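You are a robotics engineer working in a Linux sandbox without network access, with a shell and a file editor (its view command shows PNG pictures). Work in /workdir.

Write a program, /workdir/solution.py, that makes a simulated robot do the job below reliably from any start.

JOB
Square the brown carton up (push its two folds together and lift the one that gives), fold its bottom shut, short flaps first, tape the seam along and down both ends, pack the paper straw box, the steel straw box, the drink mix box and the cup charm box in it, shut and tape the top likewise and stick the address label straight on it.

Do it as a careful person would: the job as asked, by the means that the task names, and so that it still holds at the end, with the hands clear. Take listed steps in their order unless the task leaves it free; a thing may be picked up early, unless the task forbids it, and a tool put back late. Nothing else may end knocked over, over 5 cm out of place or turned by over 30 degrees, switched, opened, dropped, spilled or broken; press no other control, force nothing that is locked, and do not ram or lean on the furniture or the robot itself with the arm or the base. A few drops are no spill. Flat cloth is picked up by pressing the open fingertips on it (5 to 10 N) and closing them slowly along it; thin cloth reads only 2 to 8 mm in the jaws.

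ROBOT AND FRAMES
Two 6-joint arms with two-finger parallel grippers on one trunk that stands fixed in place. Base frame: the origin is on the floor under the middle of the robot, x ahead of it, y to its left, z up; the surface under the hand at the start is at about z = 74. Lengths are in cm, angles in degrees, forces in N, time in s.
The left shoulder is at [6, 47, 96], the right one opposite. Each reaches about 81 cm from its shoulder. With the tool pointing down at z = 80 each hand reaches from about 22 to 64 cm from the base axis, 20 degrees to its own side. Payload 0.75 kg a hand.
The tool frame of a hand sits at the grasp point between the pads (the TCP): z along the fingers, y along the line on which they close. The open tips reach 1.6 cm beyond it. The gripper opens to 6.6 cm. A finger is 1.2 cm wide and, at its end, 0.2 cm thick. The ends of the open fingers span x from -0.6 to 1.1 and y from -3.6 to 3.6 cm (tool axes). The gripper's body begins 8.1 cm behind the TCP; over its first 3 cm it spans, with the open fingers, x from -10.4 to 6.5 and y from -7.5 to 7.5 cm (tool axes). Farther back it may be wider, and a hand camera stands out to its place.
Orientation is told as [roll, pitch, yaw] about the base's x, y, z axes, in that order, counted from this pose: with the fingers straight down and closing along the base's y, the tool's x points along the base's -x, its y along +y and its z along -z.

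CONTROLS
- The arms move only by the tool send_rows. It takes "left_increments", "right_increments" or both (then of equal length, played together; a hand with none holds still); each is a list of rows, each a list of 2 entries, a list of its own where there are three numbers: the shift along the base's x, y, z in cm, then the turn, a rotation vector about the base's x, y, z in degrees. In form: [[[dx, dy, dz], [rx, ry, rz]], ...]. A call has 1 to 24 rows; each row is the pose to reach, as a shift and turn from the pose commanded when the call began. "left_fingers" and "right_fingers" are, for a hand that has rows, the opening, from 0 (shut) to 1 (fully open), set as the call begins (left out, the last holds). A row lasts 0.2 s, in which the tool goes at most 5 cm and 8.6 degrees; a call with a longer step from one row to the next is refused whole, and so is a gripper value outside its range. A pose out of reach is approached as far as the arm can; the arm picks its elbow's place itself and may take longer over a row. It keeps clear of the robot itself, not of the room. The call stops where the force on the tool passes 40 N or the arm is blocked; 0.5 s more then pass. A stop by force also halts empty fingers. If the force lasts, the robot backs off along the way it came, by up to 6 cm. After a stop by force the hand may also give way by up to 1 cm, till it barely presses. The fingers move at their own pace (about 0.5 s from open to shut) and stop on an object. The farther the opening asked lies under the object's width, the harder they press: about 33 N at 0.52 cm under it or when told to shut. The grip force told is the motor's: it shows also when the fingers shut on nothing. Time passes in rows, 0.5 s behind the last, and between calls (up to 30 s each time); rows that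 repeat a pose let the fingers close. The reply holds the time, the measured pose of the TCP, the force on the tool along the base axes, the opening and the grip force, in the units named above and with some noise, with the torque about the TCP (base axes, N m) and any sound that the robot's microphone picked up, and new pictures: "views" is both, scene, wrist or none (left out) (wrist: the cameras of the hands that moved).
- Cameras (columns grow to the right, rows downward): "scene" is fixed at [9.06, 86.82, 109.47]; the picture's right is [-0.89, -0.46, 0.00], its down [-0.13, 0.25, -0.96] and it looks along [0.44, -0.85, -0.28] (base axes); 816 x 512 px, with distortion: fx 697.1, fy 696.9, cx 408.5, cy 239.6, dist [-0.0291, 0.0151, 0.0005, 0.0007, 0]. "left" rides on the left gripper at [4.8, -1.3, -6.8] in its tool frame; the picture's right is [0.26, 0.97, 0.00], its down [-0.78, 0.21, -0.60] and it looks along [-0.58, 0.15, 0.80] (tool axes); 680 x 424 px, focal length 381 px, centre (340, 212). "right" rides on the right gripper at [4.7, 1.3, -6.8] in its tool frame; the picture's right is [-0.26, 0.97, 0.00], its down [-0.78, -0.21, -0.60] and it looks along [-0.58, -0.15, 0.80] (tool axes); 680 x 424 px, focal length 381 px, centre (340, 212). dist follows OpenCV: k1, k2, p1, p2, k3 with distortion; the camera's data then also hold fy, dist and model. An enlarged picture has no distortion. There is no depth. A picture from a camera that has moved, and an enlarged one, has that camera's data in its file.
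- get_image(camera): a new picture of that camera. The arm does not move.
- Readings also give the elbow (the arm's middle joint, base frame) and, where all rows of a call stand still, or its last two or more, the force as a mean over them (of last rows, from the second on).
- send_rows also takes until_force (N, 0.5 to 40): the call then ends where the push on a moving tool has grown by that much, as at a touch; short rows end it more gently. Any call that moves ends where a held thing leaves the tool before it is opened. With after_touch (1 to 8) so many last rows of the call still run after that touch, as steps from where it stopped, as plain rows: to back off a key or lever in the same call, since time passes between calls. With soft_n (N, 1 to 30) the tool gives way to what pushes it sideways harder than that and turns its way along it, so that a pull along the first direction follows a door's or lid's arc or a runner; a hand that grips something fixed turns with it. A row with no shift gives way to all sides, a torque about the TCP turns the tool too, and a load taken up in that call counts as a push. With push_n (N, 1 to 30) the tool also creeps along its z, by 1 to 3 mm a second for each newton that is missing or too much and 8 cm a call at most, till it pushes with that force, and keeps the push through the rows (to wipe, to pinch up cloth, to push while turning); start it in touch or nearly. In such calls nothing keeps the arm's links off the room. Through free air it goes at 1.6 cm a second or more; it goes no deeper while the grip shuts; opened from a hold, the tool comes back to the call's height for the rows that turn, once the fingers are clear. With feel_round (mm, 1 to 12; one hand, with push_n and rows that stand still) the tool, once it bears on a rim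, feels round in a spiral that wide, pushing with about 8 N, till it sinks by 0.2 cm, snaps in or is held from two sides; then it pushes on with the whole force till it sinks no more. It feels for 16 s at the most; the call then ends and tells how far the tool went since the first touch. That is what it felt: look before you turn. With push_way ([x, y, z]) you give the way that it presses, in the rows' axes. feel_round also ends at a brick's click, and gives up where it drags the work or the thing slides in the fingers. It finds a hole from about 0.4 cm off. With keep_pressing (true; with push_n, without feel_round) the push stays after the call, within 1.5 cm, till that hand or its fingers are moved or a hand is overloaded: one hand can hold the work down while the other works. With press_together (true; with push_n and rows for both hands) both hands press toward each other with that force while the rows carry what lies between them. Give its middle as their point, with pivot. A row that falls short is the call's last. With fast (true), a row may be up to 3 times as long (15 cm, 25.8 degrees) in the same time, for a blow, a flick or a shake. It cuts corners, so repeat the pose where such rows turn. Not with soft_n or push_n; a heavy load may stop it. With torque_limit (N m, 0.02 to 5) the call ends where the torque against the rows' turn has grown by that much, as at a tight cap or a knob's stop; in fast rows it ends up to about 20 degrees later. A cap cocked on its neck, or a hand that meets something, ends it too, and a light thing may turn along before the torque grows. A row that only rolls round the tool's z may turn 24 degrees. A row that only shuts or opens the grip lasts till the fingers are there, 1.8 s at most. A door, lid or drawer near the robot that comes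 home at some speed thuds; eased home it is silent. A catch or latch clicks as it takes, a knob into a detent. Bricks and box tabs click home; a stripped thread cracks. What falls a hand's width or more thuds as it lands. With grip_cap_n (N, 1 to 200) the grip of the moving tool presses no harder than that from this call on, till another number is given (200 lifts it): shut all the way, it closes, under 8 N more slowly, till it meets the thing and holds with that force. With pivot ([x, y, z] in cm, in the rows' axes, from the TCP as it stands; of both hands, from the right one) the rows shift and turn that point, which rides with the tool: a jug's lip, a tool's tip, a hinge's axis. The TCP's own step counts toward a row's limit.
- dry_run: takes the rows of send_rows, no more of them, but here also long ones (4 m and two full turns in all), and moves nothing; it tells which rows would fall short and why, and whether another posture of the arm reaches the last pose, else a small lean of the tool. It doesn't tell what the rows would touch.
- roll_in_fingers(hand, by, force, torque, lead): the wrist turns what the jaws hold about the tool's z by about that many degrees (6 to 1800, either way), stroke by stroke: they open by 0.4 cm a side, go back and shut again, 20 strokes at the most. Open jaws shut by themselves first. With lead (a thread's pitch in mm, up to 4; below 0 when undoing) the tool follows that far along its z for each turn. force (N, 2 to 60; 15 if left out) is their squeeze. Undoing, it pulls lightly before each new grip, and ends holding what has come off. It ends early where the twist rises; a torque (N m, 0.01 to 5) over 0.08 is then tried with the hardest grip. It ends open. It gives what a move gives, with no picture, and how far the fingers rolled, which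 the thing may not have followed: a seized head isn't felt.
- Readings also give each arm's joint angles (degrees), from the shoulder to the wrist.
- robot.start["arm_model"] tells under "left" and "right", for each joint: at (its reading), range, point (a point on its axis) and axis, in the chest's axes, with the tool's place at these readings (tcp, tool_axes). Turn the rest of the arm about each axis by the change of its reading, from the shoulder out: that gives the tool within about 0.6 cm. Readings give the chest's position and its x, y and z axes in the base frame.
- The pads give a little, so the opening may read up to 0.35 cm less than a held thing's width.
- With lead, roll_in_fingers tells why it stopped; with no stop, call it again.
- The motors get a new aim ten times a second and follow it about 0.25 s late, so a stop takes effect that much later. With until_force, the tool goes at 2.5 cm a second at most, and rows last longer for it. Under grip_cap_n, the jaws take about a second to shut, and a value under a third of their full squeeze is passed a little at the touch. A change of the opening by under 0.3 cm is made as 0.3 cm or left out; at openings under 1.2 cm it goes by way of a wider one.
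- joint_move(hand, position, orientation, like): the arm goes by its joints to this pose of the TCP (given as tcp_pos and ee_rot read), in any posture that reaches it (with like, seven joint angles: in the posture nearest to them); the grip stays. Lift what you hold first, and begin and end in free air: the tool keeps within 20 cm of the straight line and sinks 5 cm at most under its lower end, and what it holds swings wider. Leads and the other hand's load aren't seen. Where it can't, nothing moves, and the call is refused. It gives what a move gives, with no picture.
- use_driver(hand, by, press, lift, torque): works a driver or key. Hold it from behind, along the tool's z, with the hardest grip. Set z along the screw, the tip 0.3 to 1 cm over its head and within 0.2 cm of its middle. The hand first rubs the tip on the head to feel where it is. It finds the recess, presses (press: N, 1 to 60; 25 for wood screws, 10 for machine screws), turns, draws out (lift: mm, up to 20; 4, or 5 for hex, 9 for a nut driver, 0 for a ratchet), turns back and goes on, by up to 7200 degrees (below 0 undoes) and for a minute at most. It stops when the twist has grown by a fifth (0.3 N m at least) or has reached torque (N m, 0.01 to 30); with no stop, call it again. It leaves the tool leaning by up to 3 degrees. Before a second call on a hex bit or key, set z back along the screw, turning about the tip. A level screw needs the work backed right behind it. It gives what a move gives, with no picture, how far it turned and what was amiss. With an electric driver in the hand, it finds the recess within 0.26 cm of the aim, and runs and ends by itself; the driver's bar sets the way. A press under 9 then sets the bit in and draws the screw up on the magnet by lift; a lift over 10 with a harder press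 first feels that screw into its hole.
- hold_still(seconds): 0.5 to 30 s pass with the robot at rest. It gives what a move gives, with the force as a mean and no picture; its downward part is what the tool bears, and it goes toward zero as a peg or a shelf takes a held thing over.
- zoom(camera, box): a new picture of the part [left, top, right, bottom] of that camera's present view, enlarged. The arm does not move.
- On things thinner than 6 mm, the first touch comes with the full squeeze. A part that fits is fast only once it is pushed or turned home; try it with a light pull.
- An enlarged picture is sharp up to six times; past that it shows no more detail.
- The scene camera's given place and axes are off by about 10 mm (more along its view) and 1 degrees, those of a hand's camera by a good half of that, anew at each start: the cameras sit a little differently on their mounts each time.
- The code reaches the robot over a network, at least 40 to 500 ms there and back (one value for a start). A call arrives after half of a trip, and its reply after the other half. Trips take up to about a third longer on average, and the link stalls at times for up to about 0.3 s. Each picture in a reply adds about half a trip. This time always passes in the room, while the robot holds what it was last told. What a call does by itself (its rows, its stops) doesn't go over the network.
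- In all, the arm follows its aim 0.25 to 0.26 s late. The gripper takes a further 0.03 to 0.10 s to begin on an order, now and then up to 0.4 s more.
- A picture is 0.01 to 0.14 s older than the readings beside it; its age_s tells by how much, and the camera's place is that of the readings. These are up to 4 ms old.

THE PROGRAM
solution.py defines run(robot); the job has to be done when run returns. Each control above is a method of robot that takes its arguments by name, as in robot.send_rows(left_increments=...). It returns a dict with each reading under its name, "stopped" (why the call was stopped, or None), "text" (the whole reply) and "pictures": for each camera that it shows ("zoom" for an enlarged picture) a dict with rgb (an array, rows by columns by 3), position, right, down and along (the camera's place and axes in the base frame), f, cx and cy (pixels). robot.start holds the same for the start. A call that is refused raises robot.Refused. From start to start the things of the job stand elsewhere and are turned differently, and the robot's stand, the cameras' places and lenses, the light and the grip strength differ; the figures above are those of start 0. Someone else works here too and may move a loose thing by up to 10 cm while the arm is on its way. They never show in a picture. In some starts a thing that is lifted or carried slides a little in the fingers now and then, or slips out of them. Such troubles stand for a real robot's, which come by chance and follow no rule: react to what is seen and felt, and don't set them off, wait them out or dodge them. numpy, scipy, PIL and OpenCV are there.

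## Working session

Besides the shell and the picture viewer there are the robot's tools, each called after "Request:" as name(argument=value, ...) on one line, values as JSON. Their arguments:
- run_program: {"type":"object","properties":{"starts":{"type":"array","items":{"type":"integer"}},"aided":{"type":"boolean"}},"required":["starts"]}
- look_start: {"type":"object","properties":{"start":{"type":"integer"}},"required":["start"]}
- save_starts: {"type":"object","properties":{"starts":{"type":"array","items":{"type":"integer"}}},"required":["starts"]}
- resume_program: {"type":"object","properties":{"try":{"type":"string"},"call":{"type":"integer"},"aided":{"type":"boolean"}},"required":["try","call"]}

Start 0 reads:
time: 0.0
left_tcp_pos: [38.48, 34.01, 106.68]
left_ee_rot: [0.4, 1.0, -0.1]
left_contact_force: [-0.6, -0.4, -0.7]
left_torque: [0.0, 0.02, 0.03]
left_finger_gap: 6.6
left_grasp_force: 0.1
left_joint angles: [21.8, -1.1, 0.0, 90.1, 0.0, 92.1, 21.7]
left_elbow: [11.0, 45.0, 126.11]
right_tcp_pos: [28.47, -3.97, 104.28]
right_ee_rot: [-1.1, 0.6, 0.5]
right_contact_force: [0.2, -0.6, 0.3]
right_torque: [0.0, -0.05, -0.01]
right_finger_gap: 6.6
right_grasp_force: 0.2
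right_joint angles: [62.4, 28.0, 0.0, 53.3, 0.0, 100.0, 61.9]
right_elbow: [15.0, -29.88, 119.69]
chest position: [0.01, -0.0, 95.99]
chest axes: [[1.0, 0.0004, 0.0], [-0.0004, 1.0, 0.0], [0.0, 0.0, 1.0]]
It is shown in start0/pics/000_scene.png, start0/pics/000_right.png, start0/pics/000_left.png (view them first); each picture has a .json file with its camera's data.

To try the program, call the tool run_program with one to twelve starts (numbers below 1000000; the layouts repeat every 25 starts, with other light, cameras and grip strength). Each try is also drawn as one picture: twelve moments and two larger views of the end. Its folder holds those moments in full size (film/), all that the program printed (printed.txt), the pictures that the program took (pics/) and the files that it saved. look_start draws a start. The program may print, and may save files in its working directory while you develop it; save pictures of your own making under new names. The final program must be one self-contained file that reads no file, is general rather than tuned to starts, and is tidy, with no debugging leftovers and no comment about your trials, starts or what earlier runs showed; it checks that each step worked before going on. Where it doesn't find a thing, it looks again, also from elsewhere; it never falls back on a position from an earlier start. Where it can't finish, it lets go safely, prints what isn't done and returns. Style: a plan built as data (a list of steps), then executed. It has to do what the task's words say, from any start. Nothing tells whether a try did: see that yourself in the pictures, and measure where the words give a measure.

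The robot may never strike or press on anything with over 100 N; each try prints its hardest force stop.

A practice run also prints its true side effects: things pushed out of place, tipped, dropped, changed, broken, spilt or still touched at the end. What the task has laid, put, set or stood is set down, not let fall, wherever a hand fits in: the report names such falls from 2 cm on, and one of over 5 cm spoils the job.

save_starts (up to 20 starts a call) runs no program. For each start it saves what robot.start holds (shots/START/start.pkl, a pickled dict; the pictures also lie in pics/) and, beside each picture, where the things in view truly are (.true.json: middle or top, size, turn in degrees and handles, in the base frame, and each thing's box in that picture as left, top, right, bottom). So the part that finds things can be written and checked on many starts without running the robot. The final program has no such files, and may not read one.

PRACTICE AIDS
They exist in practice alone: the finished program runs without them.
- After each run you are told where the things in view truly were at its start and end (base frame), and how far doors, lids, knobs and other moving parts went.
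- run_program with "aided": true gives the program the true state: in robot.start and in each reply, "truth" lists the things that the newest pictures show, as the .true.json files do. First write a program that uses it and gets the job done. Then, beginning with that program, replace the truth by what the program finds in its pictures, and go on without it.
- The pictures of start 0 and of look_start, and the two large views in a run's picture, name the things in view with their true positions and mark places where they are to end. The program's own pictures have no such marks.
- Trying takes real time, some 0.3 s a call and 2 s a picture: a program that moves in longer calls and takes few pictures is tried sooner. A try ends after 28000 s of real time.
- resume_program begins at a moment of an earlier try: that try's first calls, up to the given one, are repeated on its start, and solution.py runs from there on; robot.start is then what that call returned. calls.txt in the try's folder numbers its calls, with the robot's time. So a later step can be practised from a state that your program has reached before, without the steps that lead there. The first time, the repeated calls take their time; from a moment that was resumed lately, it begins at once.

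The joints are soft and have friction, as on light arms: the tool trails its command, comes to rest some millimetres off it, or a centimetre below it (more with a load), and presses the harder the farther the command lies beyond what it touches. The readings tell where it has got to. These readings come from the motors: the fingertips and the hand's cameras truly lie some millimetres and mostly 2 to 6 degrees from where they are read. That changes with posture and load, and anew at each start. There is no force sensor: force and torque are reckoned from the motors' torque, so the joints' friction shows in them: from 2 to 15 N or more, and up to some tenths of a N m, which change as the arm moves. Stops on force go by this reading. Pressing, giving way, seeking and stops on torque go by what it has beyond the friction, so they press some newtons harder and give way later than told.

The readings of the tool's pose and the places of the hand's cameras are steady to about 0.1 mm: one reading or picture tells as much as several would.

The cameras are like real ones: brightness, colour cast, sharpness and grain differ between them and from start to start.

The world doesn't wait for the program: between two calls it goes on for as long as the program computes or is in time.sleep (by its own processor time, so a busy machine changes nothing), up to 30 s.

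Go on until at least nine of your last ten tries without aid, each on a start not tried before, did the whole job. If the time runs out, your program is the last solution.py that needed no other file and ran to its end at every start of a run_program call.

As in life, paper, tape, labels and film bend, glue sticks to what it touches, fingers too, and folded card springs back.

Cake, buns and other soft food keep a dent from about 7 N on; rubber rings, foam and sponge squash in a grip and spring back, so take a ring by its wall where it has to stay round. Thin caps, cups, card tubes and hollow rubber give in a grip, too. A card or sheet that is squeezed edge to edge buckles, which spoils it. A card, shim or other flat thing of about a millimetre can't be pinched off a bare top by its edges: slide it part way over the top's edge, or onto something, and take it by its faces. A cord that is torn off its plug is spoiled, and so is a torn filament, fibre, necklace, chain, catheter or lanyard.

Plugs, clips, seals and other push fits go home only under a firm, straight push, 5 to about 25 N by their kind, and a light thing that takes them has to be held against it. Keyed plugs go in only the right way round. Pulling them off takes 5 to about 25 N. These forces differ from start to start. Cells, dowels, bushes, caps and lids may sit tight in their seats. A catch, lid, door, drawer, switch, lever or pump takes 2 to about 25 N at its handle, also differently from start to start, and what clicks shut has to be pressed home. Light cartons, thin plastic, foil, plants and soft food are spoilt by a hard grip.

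```bash
cd /workdir; ls -laR . | head -50; cat start0/pics/*.json; nproc; free -g; python3 -V
```

```text
.:
total 16
drwxr-xr-x  4 agent agent 4096 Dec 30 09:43 .
drwxr-xr-x 22 root  root  4096 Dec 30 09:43 ..
drwxr-xr-x  2 agent agent 4096 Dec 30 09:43 pics
drwxr-xr-x  3 agent agent 4096 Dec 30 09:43 start0

./pics:
total 8
drwxr-xr-x 2 agent agent 4096 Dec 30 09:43 .
drwxr-xr-x 4 agent agent 4096 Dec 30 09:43 ..

./start0:
total 12
drwxr-xr-x 3 agent agent 4096 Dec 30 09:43 .
drwxr-xr-x 4 agent agent 4096 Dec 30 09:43 ..
drwxr-xr-x 2 agent agent 4096 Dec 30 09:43 pics

./start0/pics:
total 1320
drwxr-xr-x 2 agent agent   4096 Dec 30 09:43 .
drwxr-xr-x 3 agent agent   4096 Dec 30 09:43 ..
-rw-r--r-- 1 agent agent    195 Jan  1  1970 000_left.json
-rw-r--r-- 1 agent agent 408031 Jan  1  1970 000_left.png
-rw-r--r-- 1 agent agent    198 Jan  1  1970 000_right.json
-rw-r--r-- 1 agent agent 330937 Jan  1  1970 000_right.png
-rw-r--r-- 1 agent agent    273 Jan  1  1970 000_scene.json
-rw-r--r-- 1 agent agent 585993 Jan  1  1970 000_scene.png
{"position": [33.85, 32.67, 113.56], "right": [-0.2566, 0.9665, 0.0103], "down": [0.7859, 0.2025, 0.5843], "along": [0.5626, 0.158, -0.8115], "f": 380.6, "cx": 340.0, "cy": 212.0, "age_s": 0.051}{"position": [23.79, -2.57, 111.09], "right": [0.2455, 0.9691, -0.0218], "down": [0.7842, -0.1853, 0.5922], "along": [0.5699, -0.1625, -0.8055], "f": 380.6, "cx": 340.0, "cy": 212.0, "age_s": 0.047}{"position": [9.06, 86.82, 109.47], "right": [-0.8891, -0.4576, 0.0], "down": [-0.1297, 0.2521, -0.959], "along": [0.4389, -0.8527, -0.2835], "f": 697.1, "cx": 408.5, "cy": 239.6, "fy": 696.9, "dist": [-0.0291, 0.0151, 0.0005, 0.0007, 0], "model": "radial", "age_s": 0.033}2
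               total        used        free      shared  buff/cache   available
Mem:               3           0           3           0           0           3
Swap:              0           0           0
Python 3.13.15
```

View /workdir/start0/pics/000_scene.png

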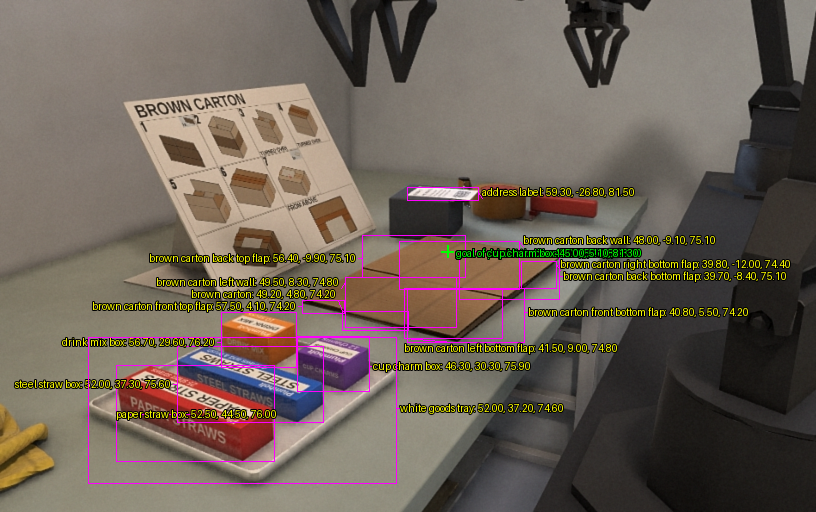

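View /workdir/start0/pics/000_left.png

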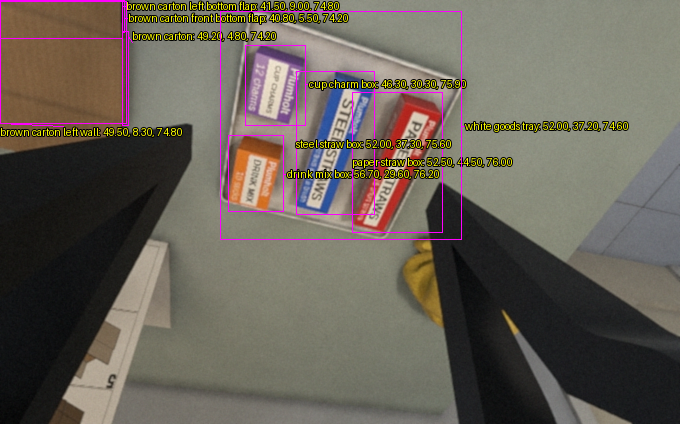

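View /workdir/start0/pics/000_right.png

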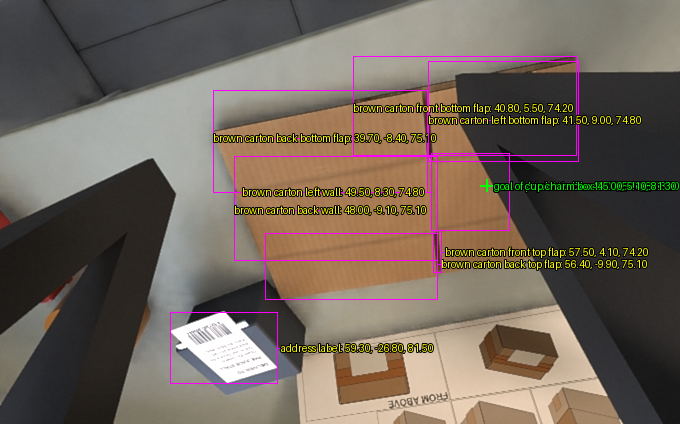

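Request:
save_starts(starts=[0,1,2,3,4,5,6,7,8,9,10,11,12,13,14,15,16,17,18,19])

```text
shots/0: start.pkl, pics/000_scene.true.json, pics/000_right.true.json, pics/000_left.true.json
shots/1: start.pkl, pics/000_scene.true.json, pics/000_right.true.json, pics/000_left.true.json
shots/2: start.pkl, pics/000_scene.true.json, pics/000_right.true.json, pics/000_left.true.json
shots/3: start.pkl, pics/000_scene.true.json, pics/000_right.true.json, pics/000_left.true.json
shots/4: start.pkl, pics/000_scene.true.json, pics/000_right.true.json, pics/000_left.true.json
shots/5: start.pkl, pics/000_scene.true.json, pics/000_right.true.json, pics/000_left.true.json
shots/6: start.pkl, pics/000_scene.true.json, pics/000_right.true.json, pics/000_left.true.json
shots/7: start.pkl, pics/000_scene.true.json, pics/000_right.true.json, pics/000_left.true.json
shots/8: start.pkl, pics/000_scene.true.json, pics/000_right.true.json, pics/000_left.true.json
shots/9: start.pkl, pics/000_scene.true.json, pics/000_right.true.json, pics/000_left.true.json
shots/10: start.pkl, pics/000_scene.true.json, pics/000_right.true.json, pics/000_left.true.json
shots/11: start.pkl, pics/000_scene.true.json, pics/000_right.true.json, pics/000_left.true.json
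shots/12: start.pkl, pics/000_scene.true.json, pics/000_right.true.json, pics/000_left.true.json
shots/13: start.pkl, pics/000_scene.true.json, pics/000_right.true.json, pics/000_left.true.json
shots/14: start.pkl, pics/000_scene.true.json, pics/000_right.true.json, pics/000_left.true.json
shots/15: start.pkl, pics/000_scene.true.json, pics/000_right.true.json, pics/000_left.true.json
shots/16: start.pkl, pics/000_scene.true.json, pics/000_right.true.json, pics/000_left.true.json
shots/17: start.pkl, pics/000_scene.true.json, pics/000_right.true.json, pics/000_left.true.json
shots/18: start.pkl, pics/000_scene.true.json, pics/000_right.true.json, pics/000_left.true.json
shots/19: start.pkl, pics/000_scene.true.json, pics/000_right.true.json, pics/000_left.true.json
```

Request:
look_start(start=1)

```text
time: 0.0
left_tcp_pos: [45.37, 36.09, 101.07]
left_ee_rot: [0.3, 1.2, 0.0]
left_contact_force: [0.1, 0.2, -0.5]
left_torque: [0.02, 0.05, -0.02]
left_finger_gap: 6.6
left_grasp_force: 0.0
left_joint angles: [15.5, 10.8, 0.0, 85.5, 0.1, 84.9, 15.4]
left_elbow: [16.98, 43.9, 124.3]
right_tcp_pos: [34.63, -6.16, 97.18]
right_ee_rot: [-1.1, 0.8, 0.4]
right_contact_force: [0.4, 0.2, 0.7]
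right_torque: [0.01, 0.05, 0.01]
right_finger_gap: 6.6
right_grasp_force: 0.1
right_joint angles: [55.0, 30.6, 0.0, 62.6, 0.1, 88.2, 54.6]
right_elbow: [17.71, -30.3, 118.79]
chest position: [0.0, -0.0, 96.0]
chest axes: [[1.0, 0.0004, 0.0], [-0.0004, 1.0, 0.0], [0.0, 0.0, 1.0]]
pictures: runs/002_start1/pics/000_scene.png, runs/002_start1/pics/000_right.png, runs/002_start1/pics/000_left.png
```

```bash
cd /workdir; ls -R shots/0 runs; for c in scene left right; do echo $c; python3 -c "
import json
d=json.load(open('shots/0/pics/000_$c.true.json'))
if isinstance(d,dict):
    for k,v in d.items(): print(k, v)
else:
    for v in d: print(v)
"; done; python3 -c "
import pickle
d=pickle.load(open('shots/0/start.pkl','rb'))
for k,v in d.items():
    if k!='pictures': print(k, v)
    else: print({c:{a:(b if a!='rgb' else b.shape) for a,b in p.items()} for c,p in v.items()})
"; pip list 2>/dev/null
```

```text
runs:
002_start1

runs/002_start1:
pics

runs/002_start1/pics:
000_left.json
000_left.png
000_right.json
000_right.png
000_scene.json
000_scene.png

shots/0:
pics
start.pkl

shots/0/pics:
000_left.json
000_left.png
000_left.true.json
000_right.json
000_right.png
000_right.true.json
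000_scene.json
000_scene.png
000_scene.true.json
scene
time_s 0.0
things [{'name': 'brown carton', 'centre': [49.2, 4.8, 74.2], 'size': [21.0, 9.6, 0.4], 'yaw': -95.0, 'tilt': 0, 'foot_top_z': [74.0, 74.3], 'box': [342, 311, 408, 330]}, {'name': 'paper straw box', 'centre': [52.5, 44.5, 76.0], 'size': [16.0, 4.0, 3.2], 'yaw': -4.0, 'tilt': 0, 'foot_top_z': [74.4, 77.6], 'box': [116, 365, 274, 461]}, {'name': 'brown carton inside', 'top': [45.0, 5.1, 81.3], 'size': [19.8, 12.8], 'yaw': -95.0}, {'name': 'steel straw box', 'centre': [52.0, 37.3, 75.6], 'size': [16.0, 4.0, 2.4], 'yaw': -4.0, 'tilt': 0, 'foot_top_z': [74.4, 76.8], 'box': [177, 346, 323, 422]}, {'name': 'drink mix box', 'centre': [56.7, 29.6, 76.2], 'size': [7.0, 4.5, 3.6], 'yaw': -4.0, 'tilt': 0, 'foot_top_z': [74.4, 78.0], 'box': [221, 312, 296, 367]}, {'name': 'cup charm box', 'centre': [46.3, 30.3, 75.9], 'size': [6.0, 4.5, 3.0], 'yaw': -4.0, 'tilt': 0, 'foot_top_z': [74.4, 77.4], 'box': [297, 336, 369, 391]}, {'name': 'address label', 'centre': [59.3, -26.8, 81.5], 'size': [7.6, 11.4, 0.0], 'yaw': -80.0, 'tilt': 0, 'foot_top_z': [81.4, 81.6], 'box': [407, 187, 478, 200]}, {'name': 'brown carton back bottom flap', 'centre': [39.7, -8.4, 75.1], 'handles': [[36.7, -11.6, 75.1]], 'moves': 'turns', 'axis': [-0.08, -1.0, 0.0], 'pivot': [43.2, -8.7, 75.1], 'now': 0.0, 'shut_open': [90.0, 0.0], 'box': [459, 251, 559, 299]}, {'name': 'brown carton right bottom flap', 'centre': [39.8, -12.0, 74.4], 'handles': [[37.2, -9.5, 74.3]], 'moves': 'turns', 'axis': [0.08, 1.0, -0.03], 'pivot': [43.3, -12.3, 74.4], 'now': -0.0, 'shut_open': [90.0, 0.0], 'box': [521, 261, 556, 288]}, {'name': 'brown carton front bottom flap', 'centre': [40.8, 5.5, 74.2], 'handles': [[38.4, 9.1, 74.2]], 'moves': 'turns', 'axis': [0.08, 1.0, 0.0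], 'pivot': [44.4, 5.2, 74.2], 'now': 0.0, 'shut_open': [90.0, 0.0], 'box': [407, 288, 524, 342]}, {'name': 'brown carton left bottom flap', 'centre': [41.5, 9.0, 74.8], 'handles': [[38.6, 7.0, 74.9]], 'moves': 'turns', 'axis': [-0.08, -1.0, 0.03], 'pivot': [45.1, 8.7, 74.8], 'now': 0.0, 'shut_open': [90.0, 0.0], 'box': [404, 288, 502, 338]}, {'name': 'white goods tray', 'centre': [52.0, 37.2, 74.6], 'size': [22.0, 22.0, 1.2], 'yaw': -94.0, 'tilt': 0, 'foot_top_z': [74.0, 75.2], 'box': [88, 337, 396, 483]}, {'name': 'brown carton back wall', 'centre': [48.0, -9.1, 75.1], 'moves': 'turns', 'axis': [-1.0, 0.08, 0.0], 'pivot': [47.1, -19.6, 74.9], 'now': 178.0, 'shut_open': [90.0, 0.0], 'box': [399, 241, 519, 289]}, {'name': 'brown carton left wall', 'centre': [49.5, 8.3, 74.8], 'moves': 'turns', 'axis': [-1.0, 0.08, 0.0], 'pivot': [48.9, 1.3, 74.9], 'now': 2.0, 'shut_open': [90.0, 0.0], 'box': [345, 277, 456, 327]}, {'name': 'brown carton back top flap', 'centre': [56.4, -9.9, 75.1], 'handles': [[59.1, -10.1, 75.1]], 'moves': 'turns', 'axis': [0.08, 1.0, 0.0], 'pivot': [52.8, -9.6, 75.1], 'now': 0.0, 'shut_open': [90.0, 0.0], 'box': [362, 235, 465, 277]}, {'name': 'brown carton front top flap', 'centre': [57.5, 4.1, 74.2], 'handles': [[60.3, 3.9, 74.2]], 'moves': 'turns', 'axis': [-0.08, -1.0, 0.0], 'pivot': [54.0, 4.4, 74.2], 'now': 0.0, 'shut_open': [90.0, 0.0], 'box': [302, 300, 344, 313]}]
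left
time_s 0.0
things [{'name': 'brown carton', 'centre': [49.2, 4.8, 74.2], 'size': [21.0, 9.6, 0.4], 'yaw': -95.0, 'tilt': 0, 'foot_top_z': [74.0, 74.3], 'box': [122, 31, 128, 125]}, {'name': 'paper straw box', 'centre': [52.5, 44.5, 76.0], 'size': [16.0, 4.0, 3.2], 'yaw': -4.0, 'tilt': 0, 'foot_top_z': [74.4, 77.6], 'box': [352, 92, 442, 232]}, {'name': 'brown carton inside', 'top': [45.0, 5.1, 81.3], 'size': [19.8, 12.8], 'yaw': -95.0}, {'name': 'steel straw box', 'centre': [52.0, 37.3, 75.6], 'size': [16.0, 4.0, 2.4], 'yaw': -4.0, 'tilt': 0, 'foot_top_z': [74.4, 76.8], 'box': [296, 71, 374, 214]}, {'name': 'drink mix box', 'centre': [56.7, 29.6, 76.2], 'size': [7.0, 4.5, 3.6], 'yaw': -4.0, 'tilt': 0, 'foot_top_z': [74.4, 78.0], 'box': [228, 135, 283, 211]}, {'name': 'cup charm box', 'centre': [46.3, 30.3, 75.9], 'size': [6.0, 4.5, 3.0], 'yaw': -4.0, 'tilt': 0, 'foot_top_z': [74.4, 77.4], 'box': [245, 45, 305, 125]}, {'name': 'address label', 'centre': [59.3, -26.8, 81.5], 'size': [7.6, 11.4, 0.0], 'yaw': -80.0, 'tilt': 0, 'foot_top_z': [81.4, 81.6]}, {'name': 'brown carton back bottom flap', 'centre': [39.7, -8.4, 75.1], 'handles': [[36.7, -11.6, 75.1]], 'moves': 'turns', 'axis': [-0.08, -1.0, 0.0], 'pivot': [43.2, -8.7, 75.1], 'now': 0.0, 'shut_open': [90.0, 0.0]}, {'name': 'brown carton right bottom flap', 'centre': [39.8, -12.0, 74.4], 'handles': [[37.2, -9.5, 74.3]], 'moves': 'turns', 'axis': [0.08, 1.0, -0.03], 'pivot': [43.3, -12.3, 74.4], 'now': -0.0, 'shut_open': [90.0, 0.0]}, {'name': 'brown carton front bottom flap', 'centre': [40.8, 5.5, 74.2], 'handles': [[38.4, 9.1, 74.2]], 'moves': 'turns', 'axis': [0.08, 1.0, 0.0], 'pivot': [44.4, 5.2, 74.2], 'now': 0.0, 'shut_open': [90.0, 0.0], 'box': [122, 0, 124, 32]}, {'name': 'brown carton left bottom flap', 'centre':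 [41.5, 9.0, 74.8], 'handles': [[38.6, 7.0, 74.9]], 'moves': 'turns', 'axis': [-0.08, -1.0, 0.03], 'pivot': [45.1, 8.7, 74.8], 'now': 0.0, 'shut_open': [90.0, 0.0], 'box': [0, 0, 122, 38]}, {'name': 'white goods tray', 'centre': [52.0, 37.2, 74.6], 'size': [22.0, 22.0, 1.2], 'yaw': -94.0, 'tilt': 0, 'foot_top_z': [74.0, 75.2], 'box': [220, 11, 461, 239]}, {'name': 'brown carton back wall', 'centre': [48.0, -9.1, 75.1], 'moves': 'turns', 'axis': [-1.0, 0.08, 0.0], 'pivot': [47.1, -19.6, 74.9], 'now': 178.0, 'shut_open': [90.0, 0.0]}, {'name': 'brown carton left wall', 'centre': [49.5, 8.3, 74.8], 'moves': 'turns', 'axis': [-1.0, 0.08, 0.0], 'pivot': [48.9, 1.3, 74.9], 'now': 2.0, 'shut_open': [90.0, 0.0], 'box': [0, 1, 126, 123]}, {'name': 'brown carton back top flap', 'centre': [56.4, -9.9, 75.1], 'handles': [[59.1, -10.1, 75.1]], 'moves': 'turns', 'axis': [0.08, 1.0, 0.0], 'pivot': [52.8, -9.6, 75.1], 'now': 0.0, 'shut_open': [90.0, 0.0]}, {'name': 'brown carton front top flap', 'centre': [57.5, 4.1, 74.2], 'handles': [[60.3, 3.9, 74.2]], 'moves': 'turns', 'axis': [-0.08, -1.0, 0.0], 'pivot': [54.0, 4.4, 74.2], 'now': 0.0, 'shut_open': [90.0, 0.0]}]
right
time_s 0.0
things [{'name': 'brown carton', 'centre': [49.2, 4.8, 74.2], 'size': [21.0, 9.6, 0.4], 'yaw': -95.0, 'tilt': 0, 'foot_top_z': [74.0, 74.3]}, {'name': 'paper straw box', 'centre': [52.5, 44.5, 76.0], 'size': [16.0, 4.0, 3.2], 'yaw': -4.0, 'tilt': 0, 'foot_top_z': [74.4, 77.6]}, {'name': 'brown carton inside', 'top': [45.0, 5.1, 81.3], 'size': [19.8, 12.8], 'yaw': -95.0}, {'name': 'steel straw box', 'centre': [52.0, 37.3, 75.6], 'size': [16.0, 4.0, 2.4], 'yaw': -4.0, 'tilt': 0, 'foot_top_z': [74.4, 76.8]}, {'name': 'drink mix box', 'centre': [56.7, 29.6, 76.2], 'size': [7.0, 4.5, 3.6], 'yaw': -4.0, 'tilt': 0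, 'foot_top_z': [74.4, 78.0]}, {'name': 'cup charm box', 'centre': [46.3, 30.3, 75.9], 'size': [6.0, 4.5, 3.0], 'yaw': -4.0, 'tilt': 0, 'foot_top_z': [74.4, 77.4]}, {'name': 'address label', 'centre': [59.3, -26.8, 81.5], 'size': [7.6, 11.4, 0.0], 'yaw': -80.0, 'tilt': 0, 'foot_top_z': [81.4, 81.6], 'box': [170, 312, 277, 383]}, {'name': 'brown carton back bottom flap', 'centre': [39.7, -8.4, 75.1], 'handles': [[36.7, -11.6, 75.1]], 'moves': 'turns', 'axis': [-0.08, -1.0, 0.0], 'pivot': [43.2, -8.7, 75.1], 'now': 0.0, 'shut_open': [90.0, 0.0], 'box': [213, 90, 427, 192]}, {'name': 'brown carton right bottom flap', 'centre': [39.8, -12.0, 74.4], 'handles': [[37.2, -9.5, 74.3]], 'moves': 'turns', 'axis': [0.08, 1.0, -0.03], 'pivot': [43.3, -12.3, 74.4], 'now': -0.0, 'shut_open': [90.0, 0.0]}, {'name': 'brown carton front bottom flap', 'centre': [40.8, 5.5, 74.2], 'handles': [[38.4, 9.1, 74.2]], 'moves': 'turns', 'axis': [0.08, 1.0, 0.0], 'pivot': [44.4, 5.2, 74.2], 'now': 0.0, 'shut_open': [90.0, 0.0], 'box': [353, 56, 576, 155]}, {'name': 'brown carton left bottom flap', 'centre': [41.5, 9.0, 74.8], 'handles': [[38.6, 7.0, 74.9]], 'moves': 'turns', 'axis': [-0.08, -1.0, 0.03], 'pivot': [45.1, 8.7, 74.8], 'now': 0.0, 'shut_open': [90.0, 0.0], 'box': [428, 61, 578, 161]}, {'name': 'white goods tray', 'centre': [52.0, 37.2, 74.6], 'size': [22.0, 22.0, 1.2], 'yaw': -94.0, 'tilt': 0, 'foot_top_z': [74.0, 75.2]}, {'name': 'brown carton back wall', 'centre': [48.0, -9.1, 75.1], 'moves': 'turns', 'axis': [-1.0, 0.08, 0.0], 'pivot': [47.1, -19.6, 74.9], 'now': 178.0, 'shut_open': [90.0, 0.0], 'box': [234, 156, 437, 260]}, {'name': 'brown carton left wall', 'centre': [49.5, 8.3, 74.8], 'moves': 'turns', 'axis': [-1.0, 0.08, 0.0], 'pivot': [48.9, 1.3, 74.9], 'now': 2.0, 'shut_open':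 [90.0, 0.0], 'box': [431, 153, 509, 230]}, {'name': 'brown carton back top flap', 'centre': [56.4, -9.9, 75.1], 'handles': [[59.1, -10.1, 75.1]], 'moves': 'turns', 'axis': [0.08, 1.0, 0.0], 'pivot': [52.8, -9.6, 75.1], 'now': 0.0, 'shut_open': [90.0, 0.0], 'box': [265, 233, 437, 299]}, {'name': 'brown carton front top flap', 'centre': [57.5, 4.1, 74.2], 'handles': [[60.3, 3.9, 74.2]], 'moves': 'turns', 'axis': [-0.08, -1.0, 0.0], 'pivot': [54.0, 4.4, 74.2], 'now': 0.0, 'shut_open': [90.0, 0.0], 'box': [433, 230, 441, 272]}]
stopped None
text time: 0.0
left_tcp_pos: [38.48, 34.01, 106.68]
left_ee_rot: [0.4, 1.0, -0.1]
left_contact_force: [-0.6, -0.4, -0.7]
left_torque: [0.0, 0.02, 0.03]
left_finger_gap: 6.6
left_grasp_force: 0.1
left_joint angles: [21.8, -1.1, 0.0, 90.1, 0.0, 92.1, 21.7]
left_elbow: [11.0, 45.0, 126.11]
right_tcp_pos: [28.47, -3.97, 104.28]
right_ee_rot: [-1.1, 0.6, 0.5]
right_contact_force: [0.2, -0.6, 0.3]
right_torque: [0.0, -0.05, -0.01]
right_finger_gap: 6.6
right_grasp_force: 0.2
right_joint angles: [62.4, 28.0, 0.0, 53.3, 0.0, 100.0, 61.9]
right_elbow: [15.0, -29.88, 119.69]
chest position: [0.01, -0.0, 95.99]
chest axes: [[1.0, 0.0004, 0.0], [-0.0004, 1.0, 0.0], [0.0, 0.0, 1.0]]
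time 0.0
left_tcp_pos [38.48, 34.01, 106.68]
left_ee_rot [0.4, 1.0, -0.1]
left_contact_force [-0.6, -0.4, -0.7]
left_torque [0.0, 0.02, 0.03]
left_finger_gap 6.6
left_grasp_force 0.1
left_joint angles [21.8, -1.1, 0.0, 90.1, 0.0, 92.1, 21.7]
left_elbow [11.0, 45.0, 126.11]
right_tcp_pos [28.47, -3.97, 104.28]
right_ee_rot [-1.1, 0.6, 0.5]
right_contact_force [0.2, -0.6, 0.3]
right_torque [0.0, -0.05, -0.01]
right_finger_gap 6.6
right_grasp_force 0.2
right_joint angles [62.4, 28.0, 0.0, 53.3, 0.0, 100.0, 61.9]
right_elbow [15.0, -29.88, 119.69]
chest position [0.01, -0.0, 95.99]
chest axes [[1.0, 0.0004, 0.0], [-0.0004, 1.0, 0.0], [0.0, 0.0, 1.0]]
{'scene': {'position': array([  9.06,  86.82, 109.47]), 'right': array([-0.8891, -0.4576,  0.    ]), 'down': array([-0.1297,  0.2521, -0.959 ]), 'along': array([ 0.4389, -0.8527, -0.2835]), 'f': 697.1, 'cx': 408.5, 'cy': 239.6, 'fy': 696.9, 'dist': array([-0.0291,  0.0151,  0.0005,  0.0007,  0.    ]), 'model': 'radial', 'age_s': 0.033, 'rgb': (512, 816, 3)}, 'right': {'position': array([ 23.79,  -2.57, 111.09]), 'right': array([ 0.2455,  0.9691, -0.0218]), 'down': array([ 0.7842, -0.1853,  0.5922]), 'along': array([ 0.5699, -0.1625, -0.8055]), 'f': 380.6, 'cx': 340.0, 'cy': 212.0, 'age_s': 0.047, 'rgb': (424, 680, 3)}, 'left': {'position': array([ 33.85,  32.67, 113.56]), 'right': array([-0.2566,  0.9665,  0.0103]), 'down': array([0.7859, 0.2025, 0.5843]), 'along': array([ 0.5626,  0.158 , -0.8115]), 'f': 380.6, 'cx': 340.0, 'cy': 212.0, 'age_s': 0.051, 'rgb': (424, 680, 3)}}
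arm_model {'left': {'at': [21.79, -1.09, 0.0, 90.05, 0.04, 92.15, 21.65], 'range': [[-175.0, 175.0], [-104.0, 70.0], [0.0, 0.0], [2.0, 178.0], [-175.0, 175.0], [-105.0, 126.0], [-175.0, 175.0]], 'point': [[6.0, 47.0, -4.8], [6.0, 47.0, 0.0], [6.0, 47.0, 0.0], [11.0, 45.0, 30.11], [29.57, 37.58, 30.47], [38.85, 33.87, 30.65], [38.66, 33.94, 20.18]], 'axis': [[0.0, 0.0, -1.0], [0.3712, 0.9285, 0.0], [0.0, 0.0, 0.0], [0.3712, 0.9285, 0.0], [-0.9284, 0.3712, -0.0181], [0.3712, 0.9285, -0.0007], [0.0183, -0.0066, 0.9998]], 'slides': [False, False, False, False, False, False, False], 'tcp': [38.49, 34.0, 10.68], 'tool_axes': [[-0.9998, 0.0015, 0.0175], [0.0017, 1.0, 0.0065], [-0.0175, 0.0066, -0.9998]]}, 'right': {'at': [62.38, 27.98, 0.0, 53.32, 0.05, 99.99, 61.86], 'range': [[-175.0, 175.0], [-104.0, 70.0], [0.0, 0.0], [2.0, 178.0], [-175.0, 175.0], [-105.0, 126.0], [-175.0, 175.0]], 'point': [[6.0, -47.0, -4.8], [6.0, -47.0, 0.0], [6.0, -47.0, 0.0], [14.96, -29.87, 23.7], [24.13, -12.35, 26.73], [28.71, -3.59, 28.24], [28.59, -3.8, 17.77]], 'axis': [[0.0, 0.0, 1.0], [-0.8861, 0.4636, 0.0], [0.0, 0.0, 0.0], [-0.8861, 0.4636, 0.0], [0.4582, 0.8759, 0.1512], [-0.8861, 0.4634, 0.0009], [-0.0112, -0.0196, -0.9997]], 'slides': [False, False, False, False, False, False, False], 'tcp': [28.49, -3.99, 8.27], 'tool_axes': [[-0.9999, -0.0084, 0.0106], [-0.0086, 0.9998, -0.0195], [-0.0104, -0.0196, -0.9998]]}}
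```

View /workdir/runs/002_start1/pics/000_scene.png

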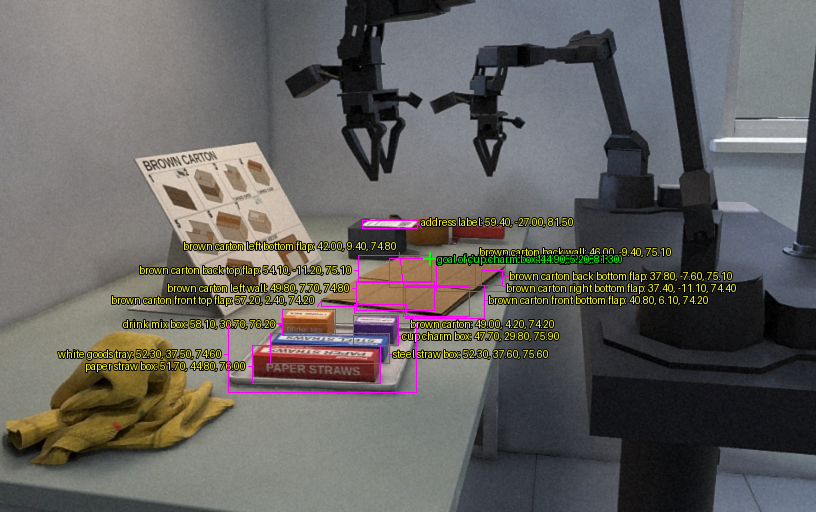

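Request:
save_starts(starts=[20,21,22,23,24,25,26])

```text
shots/20: start.pkl, pics/000_scene.true.json, pics/000_right.true.json, pics/000_left.true.json
shots/21: start.pkl, pics/000_scene.true.json, pics/000_right.true.json, pics/000_left.true.json
shots/22: start.pkl, pics/000_scene.true.json, pics/000_right.true.json, pics/000_left.true.json
shots/23: start.pkl, pics/000_scene.true.json, pics/000_right.true.json, pics/000_left.true.json
shots/24: start.pkl, pics/000_scene.true.json, pics/000_right.true.json, pics/000_left.true.json
shots/25: start.pkl, pics/000_scene.true.json, pics/000_right.true.json, pics/000_left.true.json
shots/26: start.pkl, pics/000_scene.true.json, pics/000_right.true.json, pics/000_left.true.json
```

View /workdir/m.png

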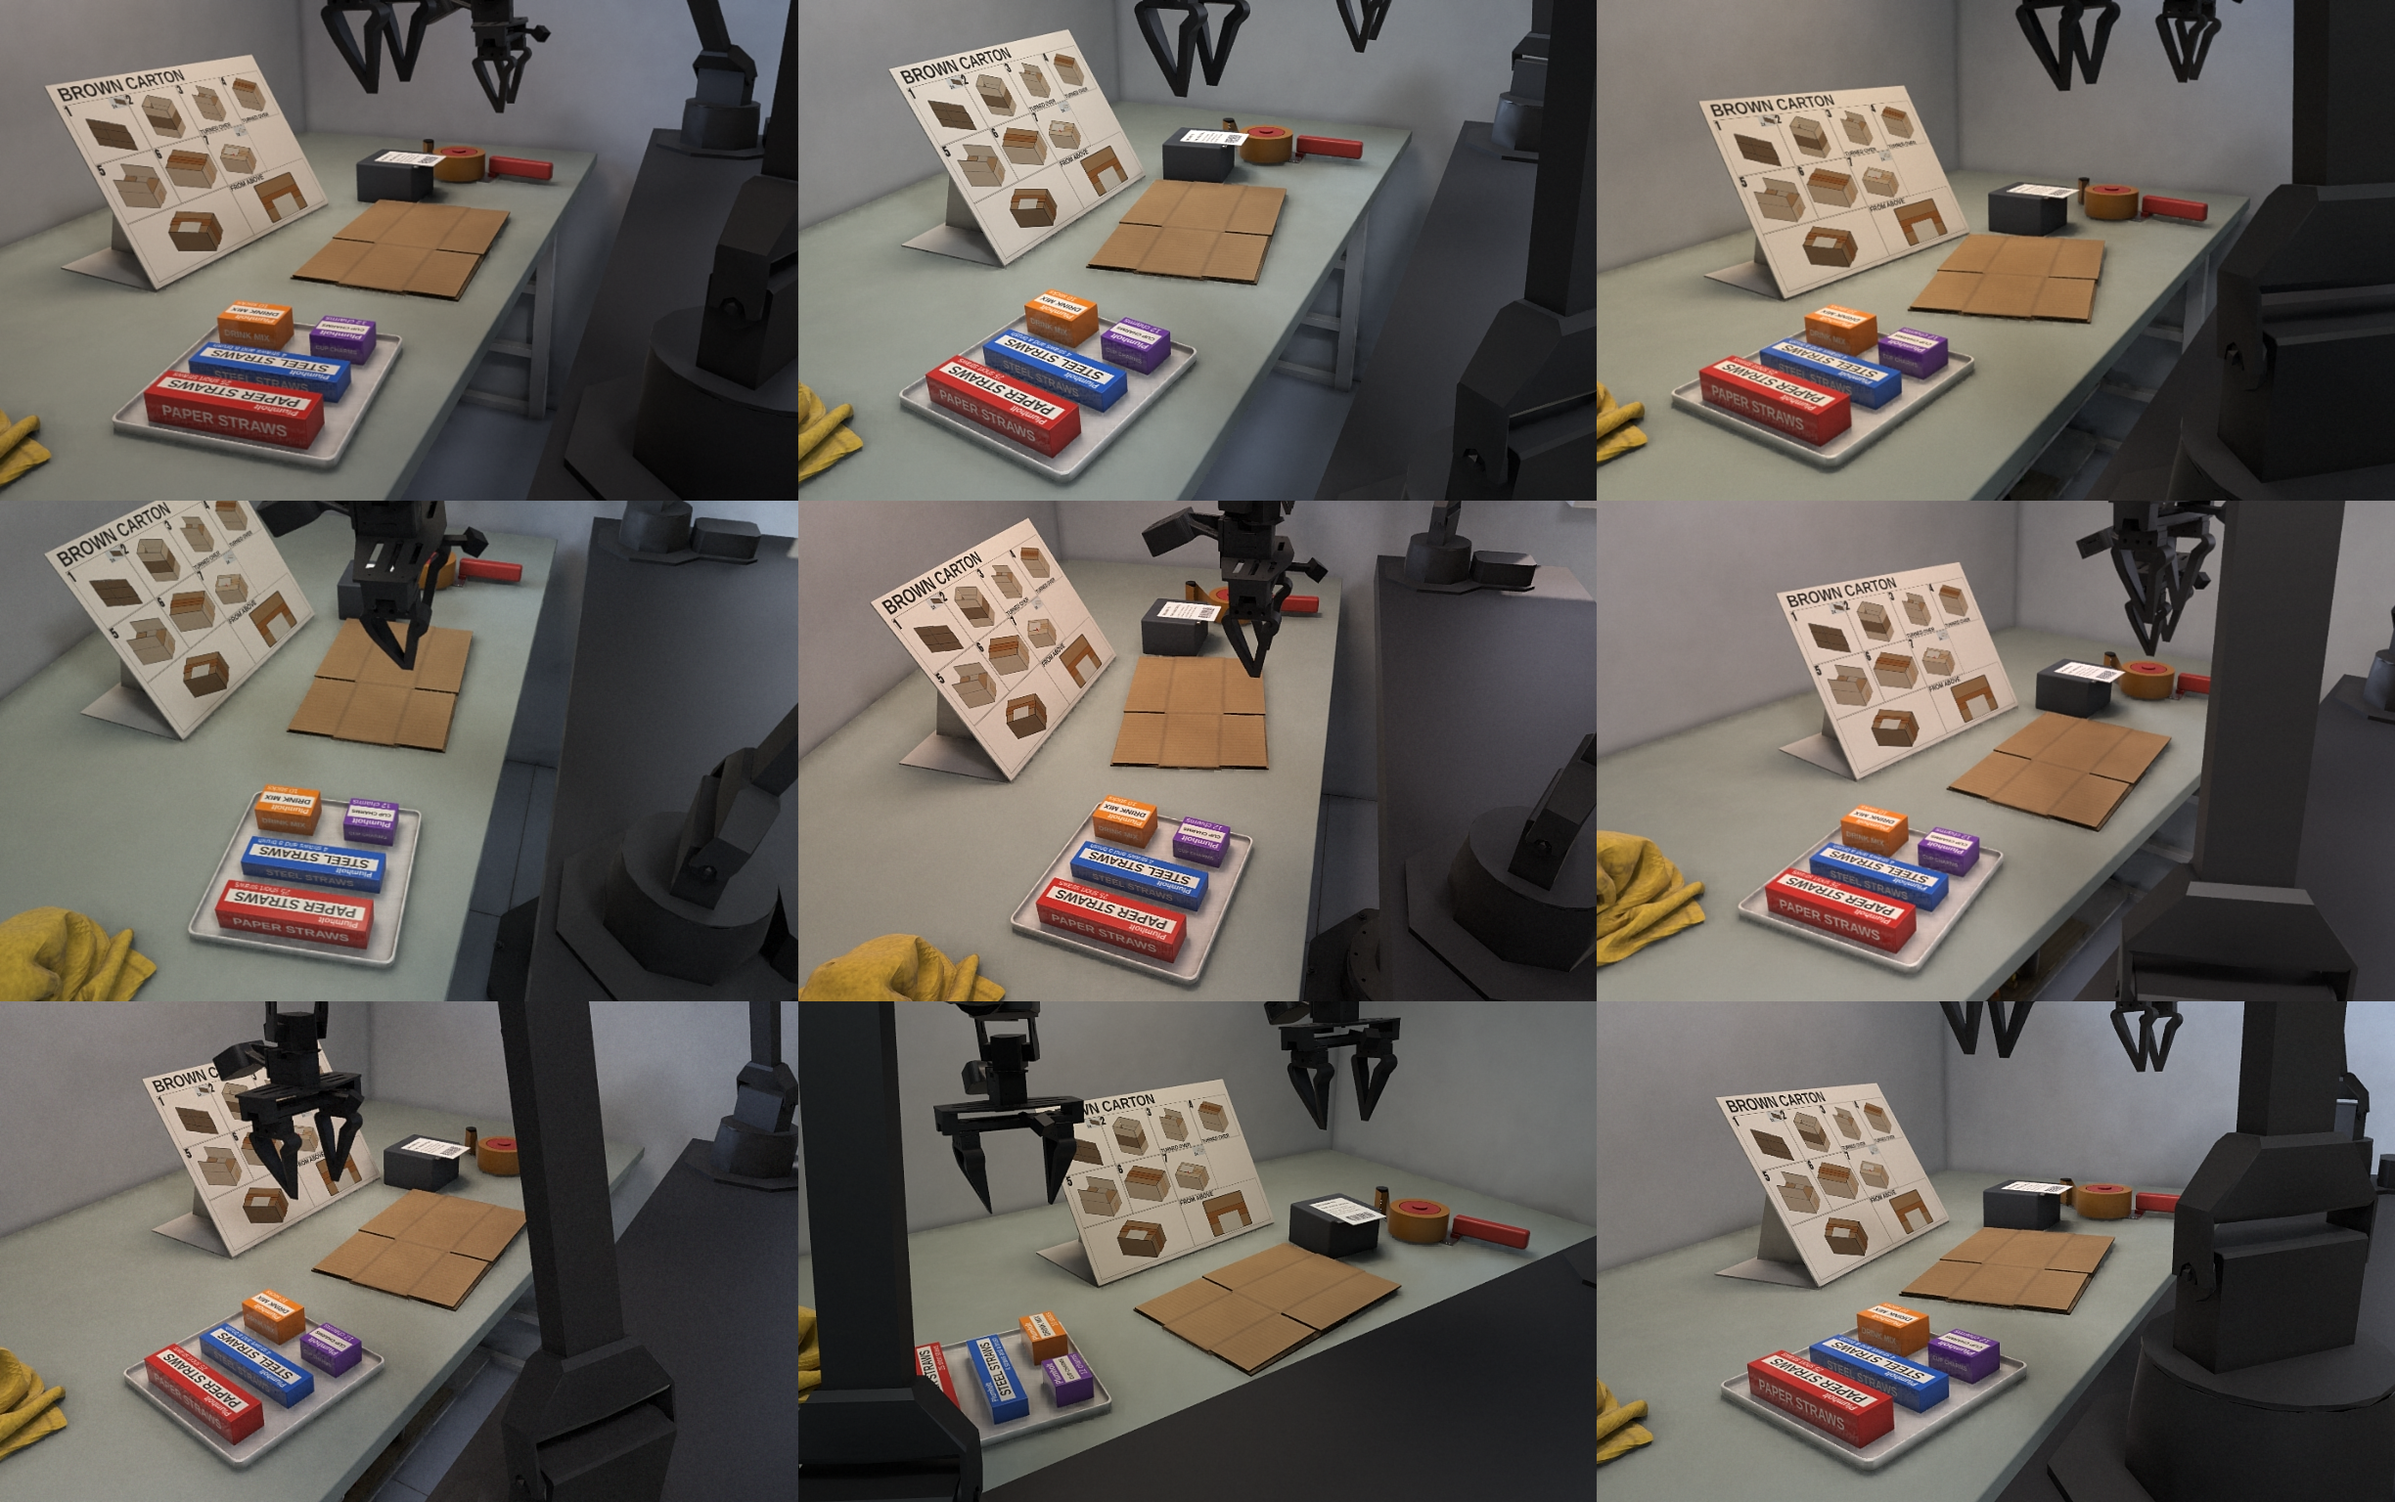

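```bash
cd /workdir; python3 - <<'E'
import json
for s in [5,6]:
  for c in ['scene','left','right']:
    for t in json.load(open(f'shots/{s}/pics/000_{c}.true.json'))['things']:
        if 'tape' in t['name']: print(s,c,t)
import cv2,scipy,numpy,PIL
print(cv2.__version__,scipy.__version__,numpy.__version__,PIL.__version__)
try:
    import matplotlib; print('mpl')
except Exception as e: print(e)
E
```

```text
5 scene {'name': 'red tape gun', 'centre': [45.7, -38.5, 76.9], 'size': [30.7, 12.5, 5.8], 'yaw': 0.0, 'tilt': 0, 'foot_top_z': [74.0, 79.8], 'handles': [[36.4, -40.2, 76.9]], 'box': [428, 52, 534, 91]}
5 left {'name': 'red tape gun', 'centre': [45.7, -38.5, 76.9], 'size': [30.7, 12.5, 5.8], 'yaw': 0.0, 'tilt': 0, 'foot_top_z': [74.0, 79.8], 'handles': [[36.4, -40.2, 76.9]]}
5 right {'name': 'red tape gun', 'centre': [45.7, -38.5, 76.9], 'size': [30.7, 12.5, 5.8], 'yaw': 0.0, 'tilt': 0, 'foot_top_z': [74.0, 79.8], 'handles': [[36.4, -40.2, 76.9]], 'box': [638, 0, 680, 96]}
6 scene {'name': 'red tape gun', 'centre': [44.9, -39.5, 76.9], 'size': [30.7, 12.5, 5.8], 'yaw': 5.0, 'tilt': 0, 'foot_top_z': [74.0, 79.8], 'handles': [[35.8, -41.9, 76.9]], 'box': [396, 82, 532, 127]}
6 left {'name': 'red tape gun', 'centre': [44.9, -39.5, 76.9], 'size': [30.7, 12.5, 5.8], 'yaw': 5.0, 'tilt': 0, 'foot_top_z': [74.0, 79.8], 'handles': [[35.8, -41.9, 76.9]]}
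6 right {'name': 'red tape gun', 'centre': [44.9, -39.5, 76.9], 'size': [30.7, 12.5, 5.8], 'yaw': 5.0, 'tilt': 0, 'foot_top_z': [74.0, 79.8], 'handles': [[35.8, -41.9, 76.9]], 'box': [598, 0, 680, 78]}
4.12.0 1.16.1 2.3.5 12.3.0
No module named 'matplotlib'
```

```bash
mkdir -p /workdir/dev; cd /workdir; cat > dev/lib0.py <<'E'
import numpy as np, cv2, pickle
from scipy.spatial.transform import Rotation as Rot
np.set_printoptions(precision=2, suppress=True, linewidth=160)
R0 = np.diag([-1., 1., -1.])
def rpy(r, p, y): return Rot.from_euler('xyz', [r, p, y], degrees=True).as_matrix() @ R0
def to_rpy(R): return Rot.from_matrix(R @ R0).as_euler('xyz', degrees=True)
def rv(v): return Rot.from_rotvec(np.array(v, float), degrees=True).as_matrix()
def logR(R): return Rot.from_matrix(R).as_rotvec(degrees=True)
def unit(v): v=np.array(v,float); return v/np.linalg.norm(v)
def frame(z, y):
    z=unit(z); y=np.array(y,float); y=unit(y-z*(y@z)); return np.column_stack([np.cross(y,z),y,z])
class Bot:
    def __init__(s, robot):
        s.r = robot; s.last = robot.start
        s.cmd = {h: s.pose(h) for h in ('left', 'right')}
    def pose(s, h): return np.array(s.last[h + '_tcp_pos'], float), rpy(*s.last[h + '_ee_rot'])
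    def go(s, left=None, right=None, v=4.0, w=7.5, lf=None, rf=None, views=None, hold=0, verbose=False, **kw):
        tg = {h: t for h, t in (('left', left), ('right', right)) if t is not None}
        for h,f in (('left',lf),('right',rf)):
            if f is not None and h not in tg: tg[h]=s.cmd[h]
        tg = {h: (np.array(t[0], float), t[1] if t[1] is not None else s.cmd[h][1]) for h, t in tg.items()}
        n = max(1, *[int(np.ceil(max(np.linalg.norm(t[0] - s.cmd[h][0]) / v, np.linalg.norm(logR(t[1] @ s.cmd[h][1].T)) / w))) for h, t in tg.items()])
        path = {h: [(s.cmd[h][0] + (t[0] - s.cmd[h][0]) * k / n, rv(logR(t[1] @ s.cmd[h][1].T) * k / n) @ s.cmd[h][1]) for k in list(range(1, n + 1))+[n]*hold] for h, t in tg.items()}
        return s.play(path, lf, rf, views, verbose, **kw)
    def play(s, path, lf=None, rf=None, views=None, verbose=False, **kw):
        n = len(next(iter(path.values())))
        for a in range(0, n, 24):
            args = dict(kw)
            for h, P in path.items():
                args[h + '_increments'] = [[(p - s.cmd[h][0]).tolist(), logR(R @ s.cmd[h][1].T).tolist()] for p, R in P[a:a + 24]]
            if lf is not None: args['left_fingers'] = lf
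            if rf is not None: args['right_fingers'] = rf
            if views and a + 24 >= n: args['views'] = views
            s.last = s.r.send_rows(**args)
            for h, P in path.items(): s.cmd[h] = P[a:a + 24][-1]
            if verbose: print(s.last['text'])
            if s.last['stopped']:
                print('STOPPED', s.last['stopped'])
                for h in path: s.cmd[h] = s.pose(h)
                break
        return s.last
E
cat > dev/e1.py <<'E'
def run(robot):
    b=Bot(robot)
    print([k for k in robot.start], dir(robot))
    robot.zoom(camera='scene',box=[110,70,390,290])
    robot.zoom(camera='scene',box=[380,150,620,260])
    # card seen by left
    b.go(left=([50,5,100],rpy(0,-35,0)),right=([45,-42,100],rpy(0,20,0)),views='both',verbose=True,hold=2)
    print(b.cmd)
    b.go(left=([52,8,92],rpy(0,-35,0)),right=([45,-42,90],rpy(0,30,0)),views='wrist',verbose=True,hold=2)
    b.go(left=([45,25,100],rpy(0,0,0)),right=([55,-28,93],rpy(0,20,0)),views='wrist',verbose=True,hold=2)
    b.go(right=([42,-28,86],rpy(0,-30,0)),views='wrist',verbose=True,hold=2)
    b.go(right=([50,-42,100],rpy(0,0,0)))
    b.go(right=([58,-44,88],rpy(0,20,0)),views='wrist',verbose=True,hold=2)
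    b.go(right=([56,-52,88],rpy(0,0,70)),views='wrist',verbose=True,hold=2)
E
cat dev/lib0.py dev/e1.py > solution.py
```

```text
(no output)
```

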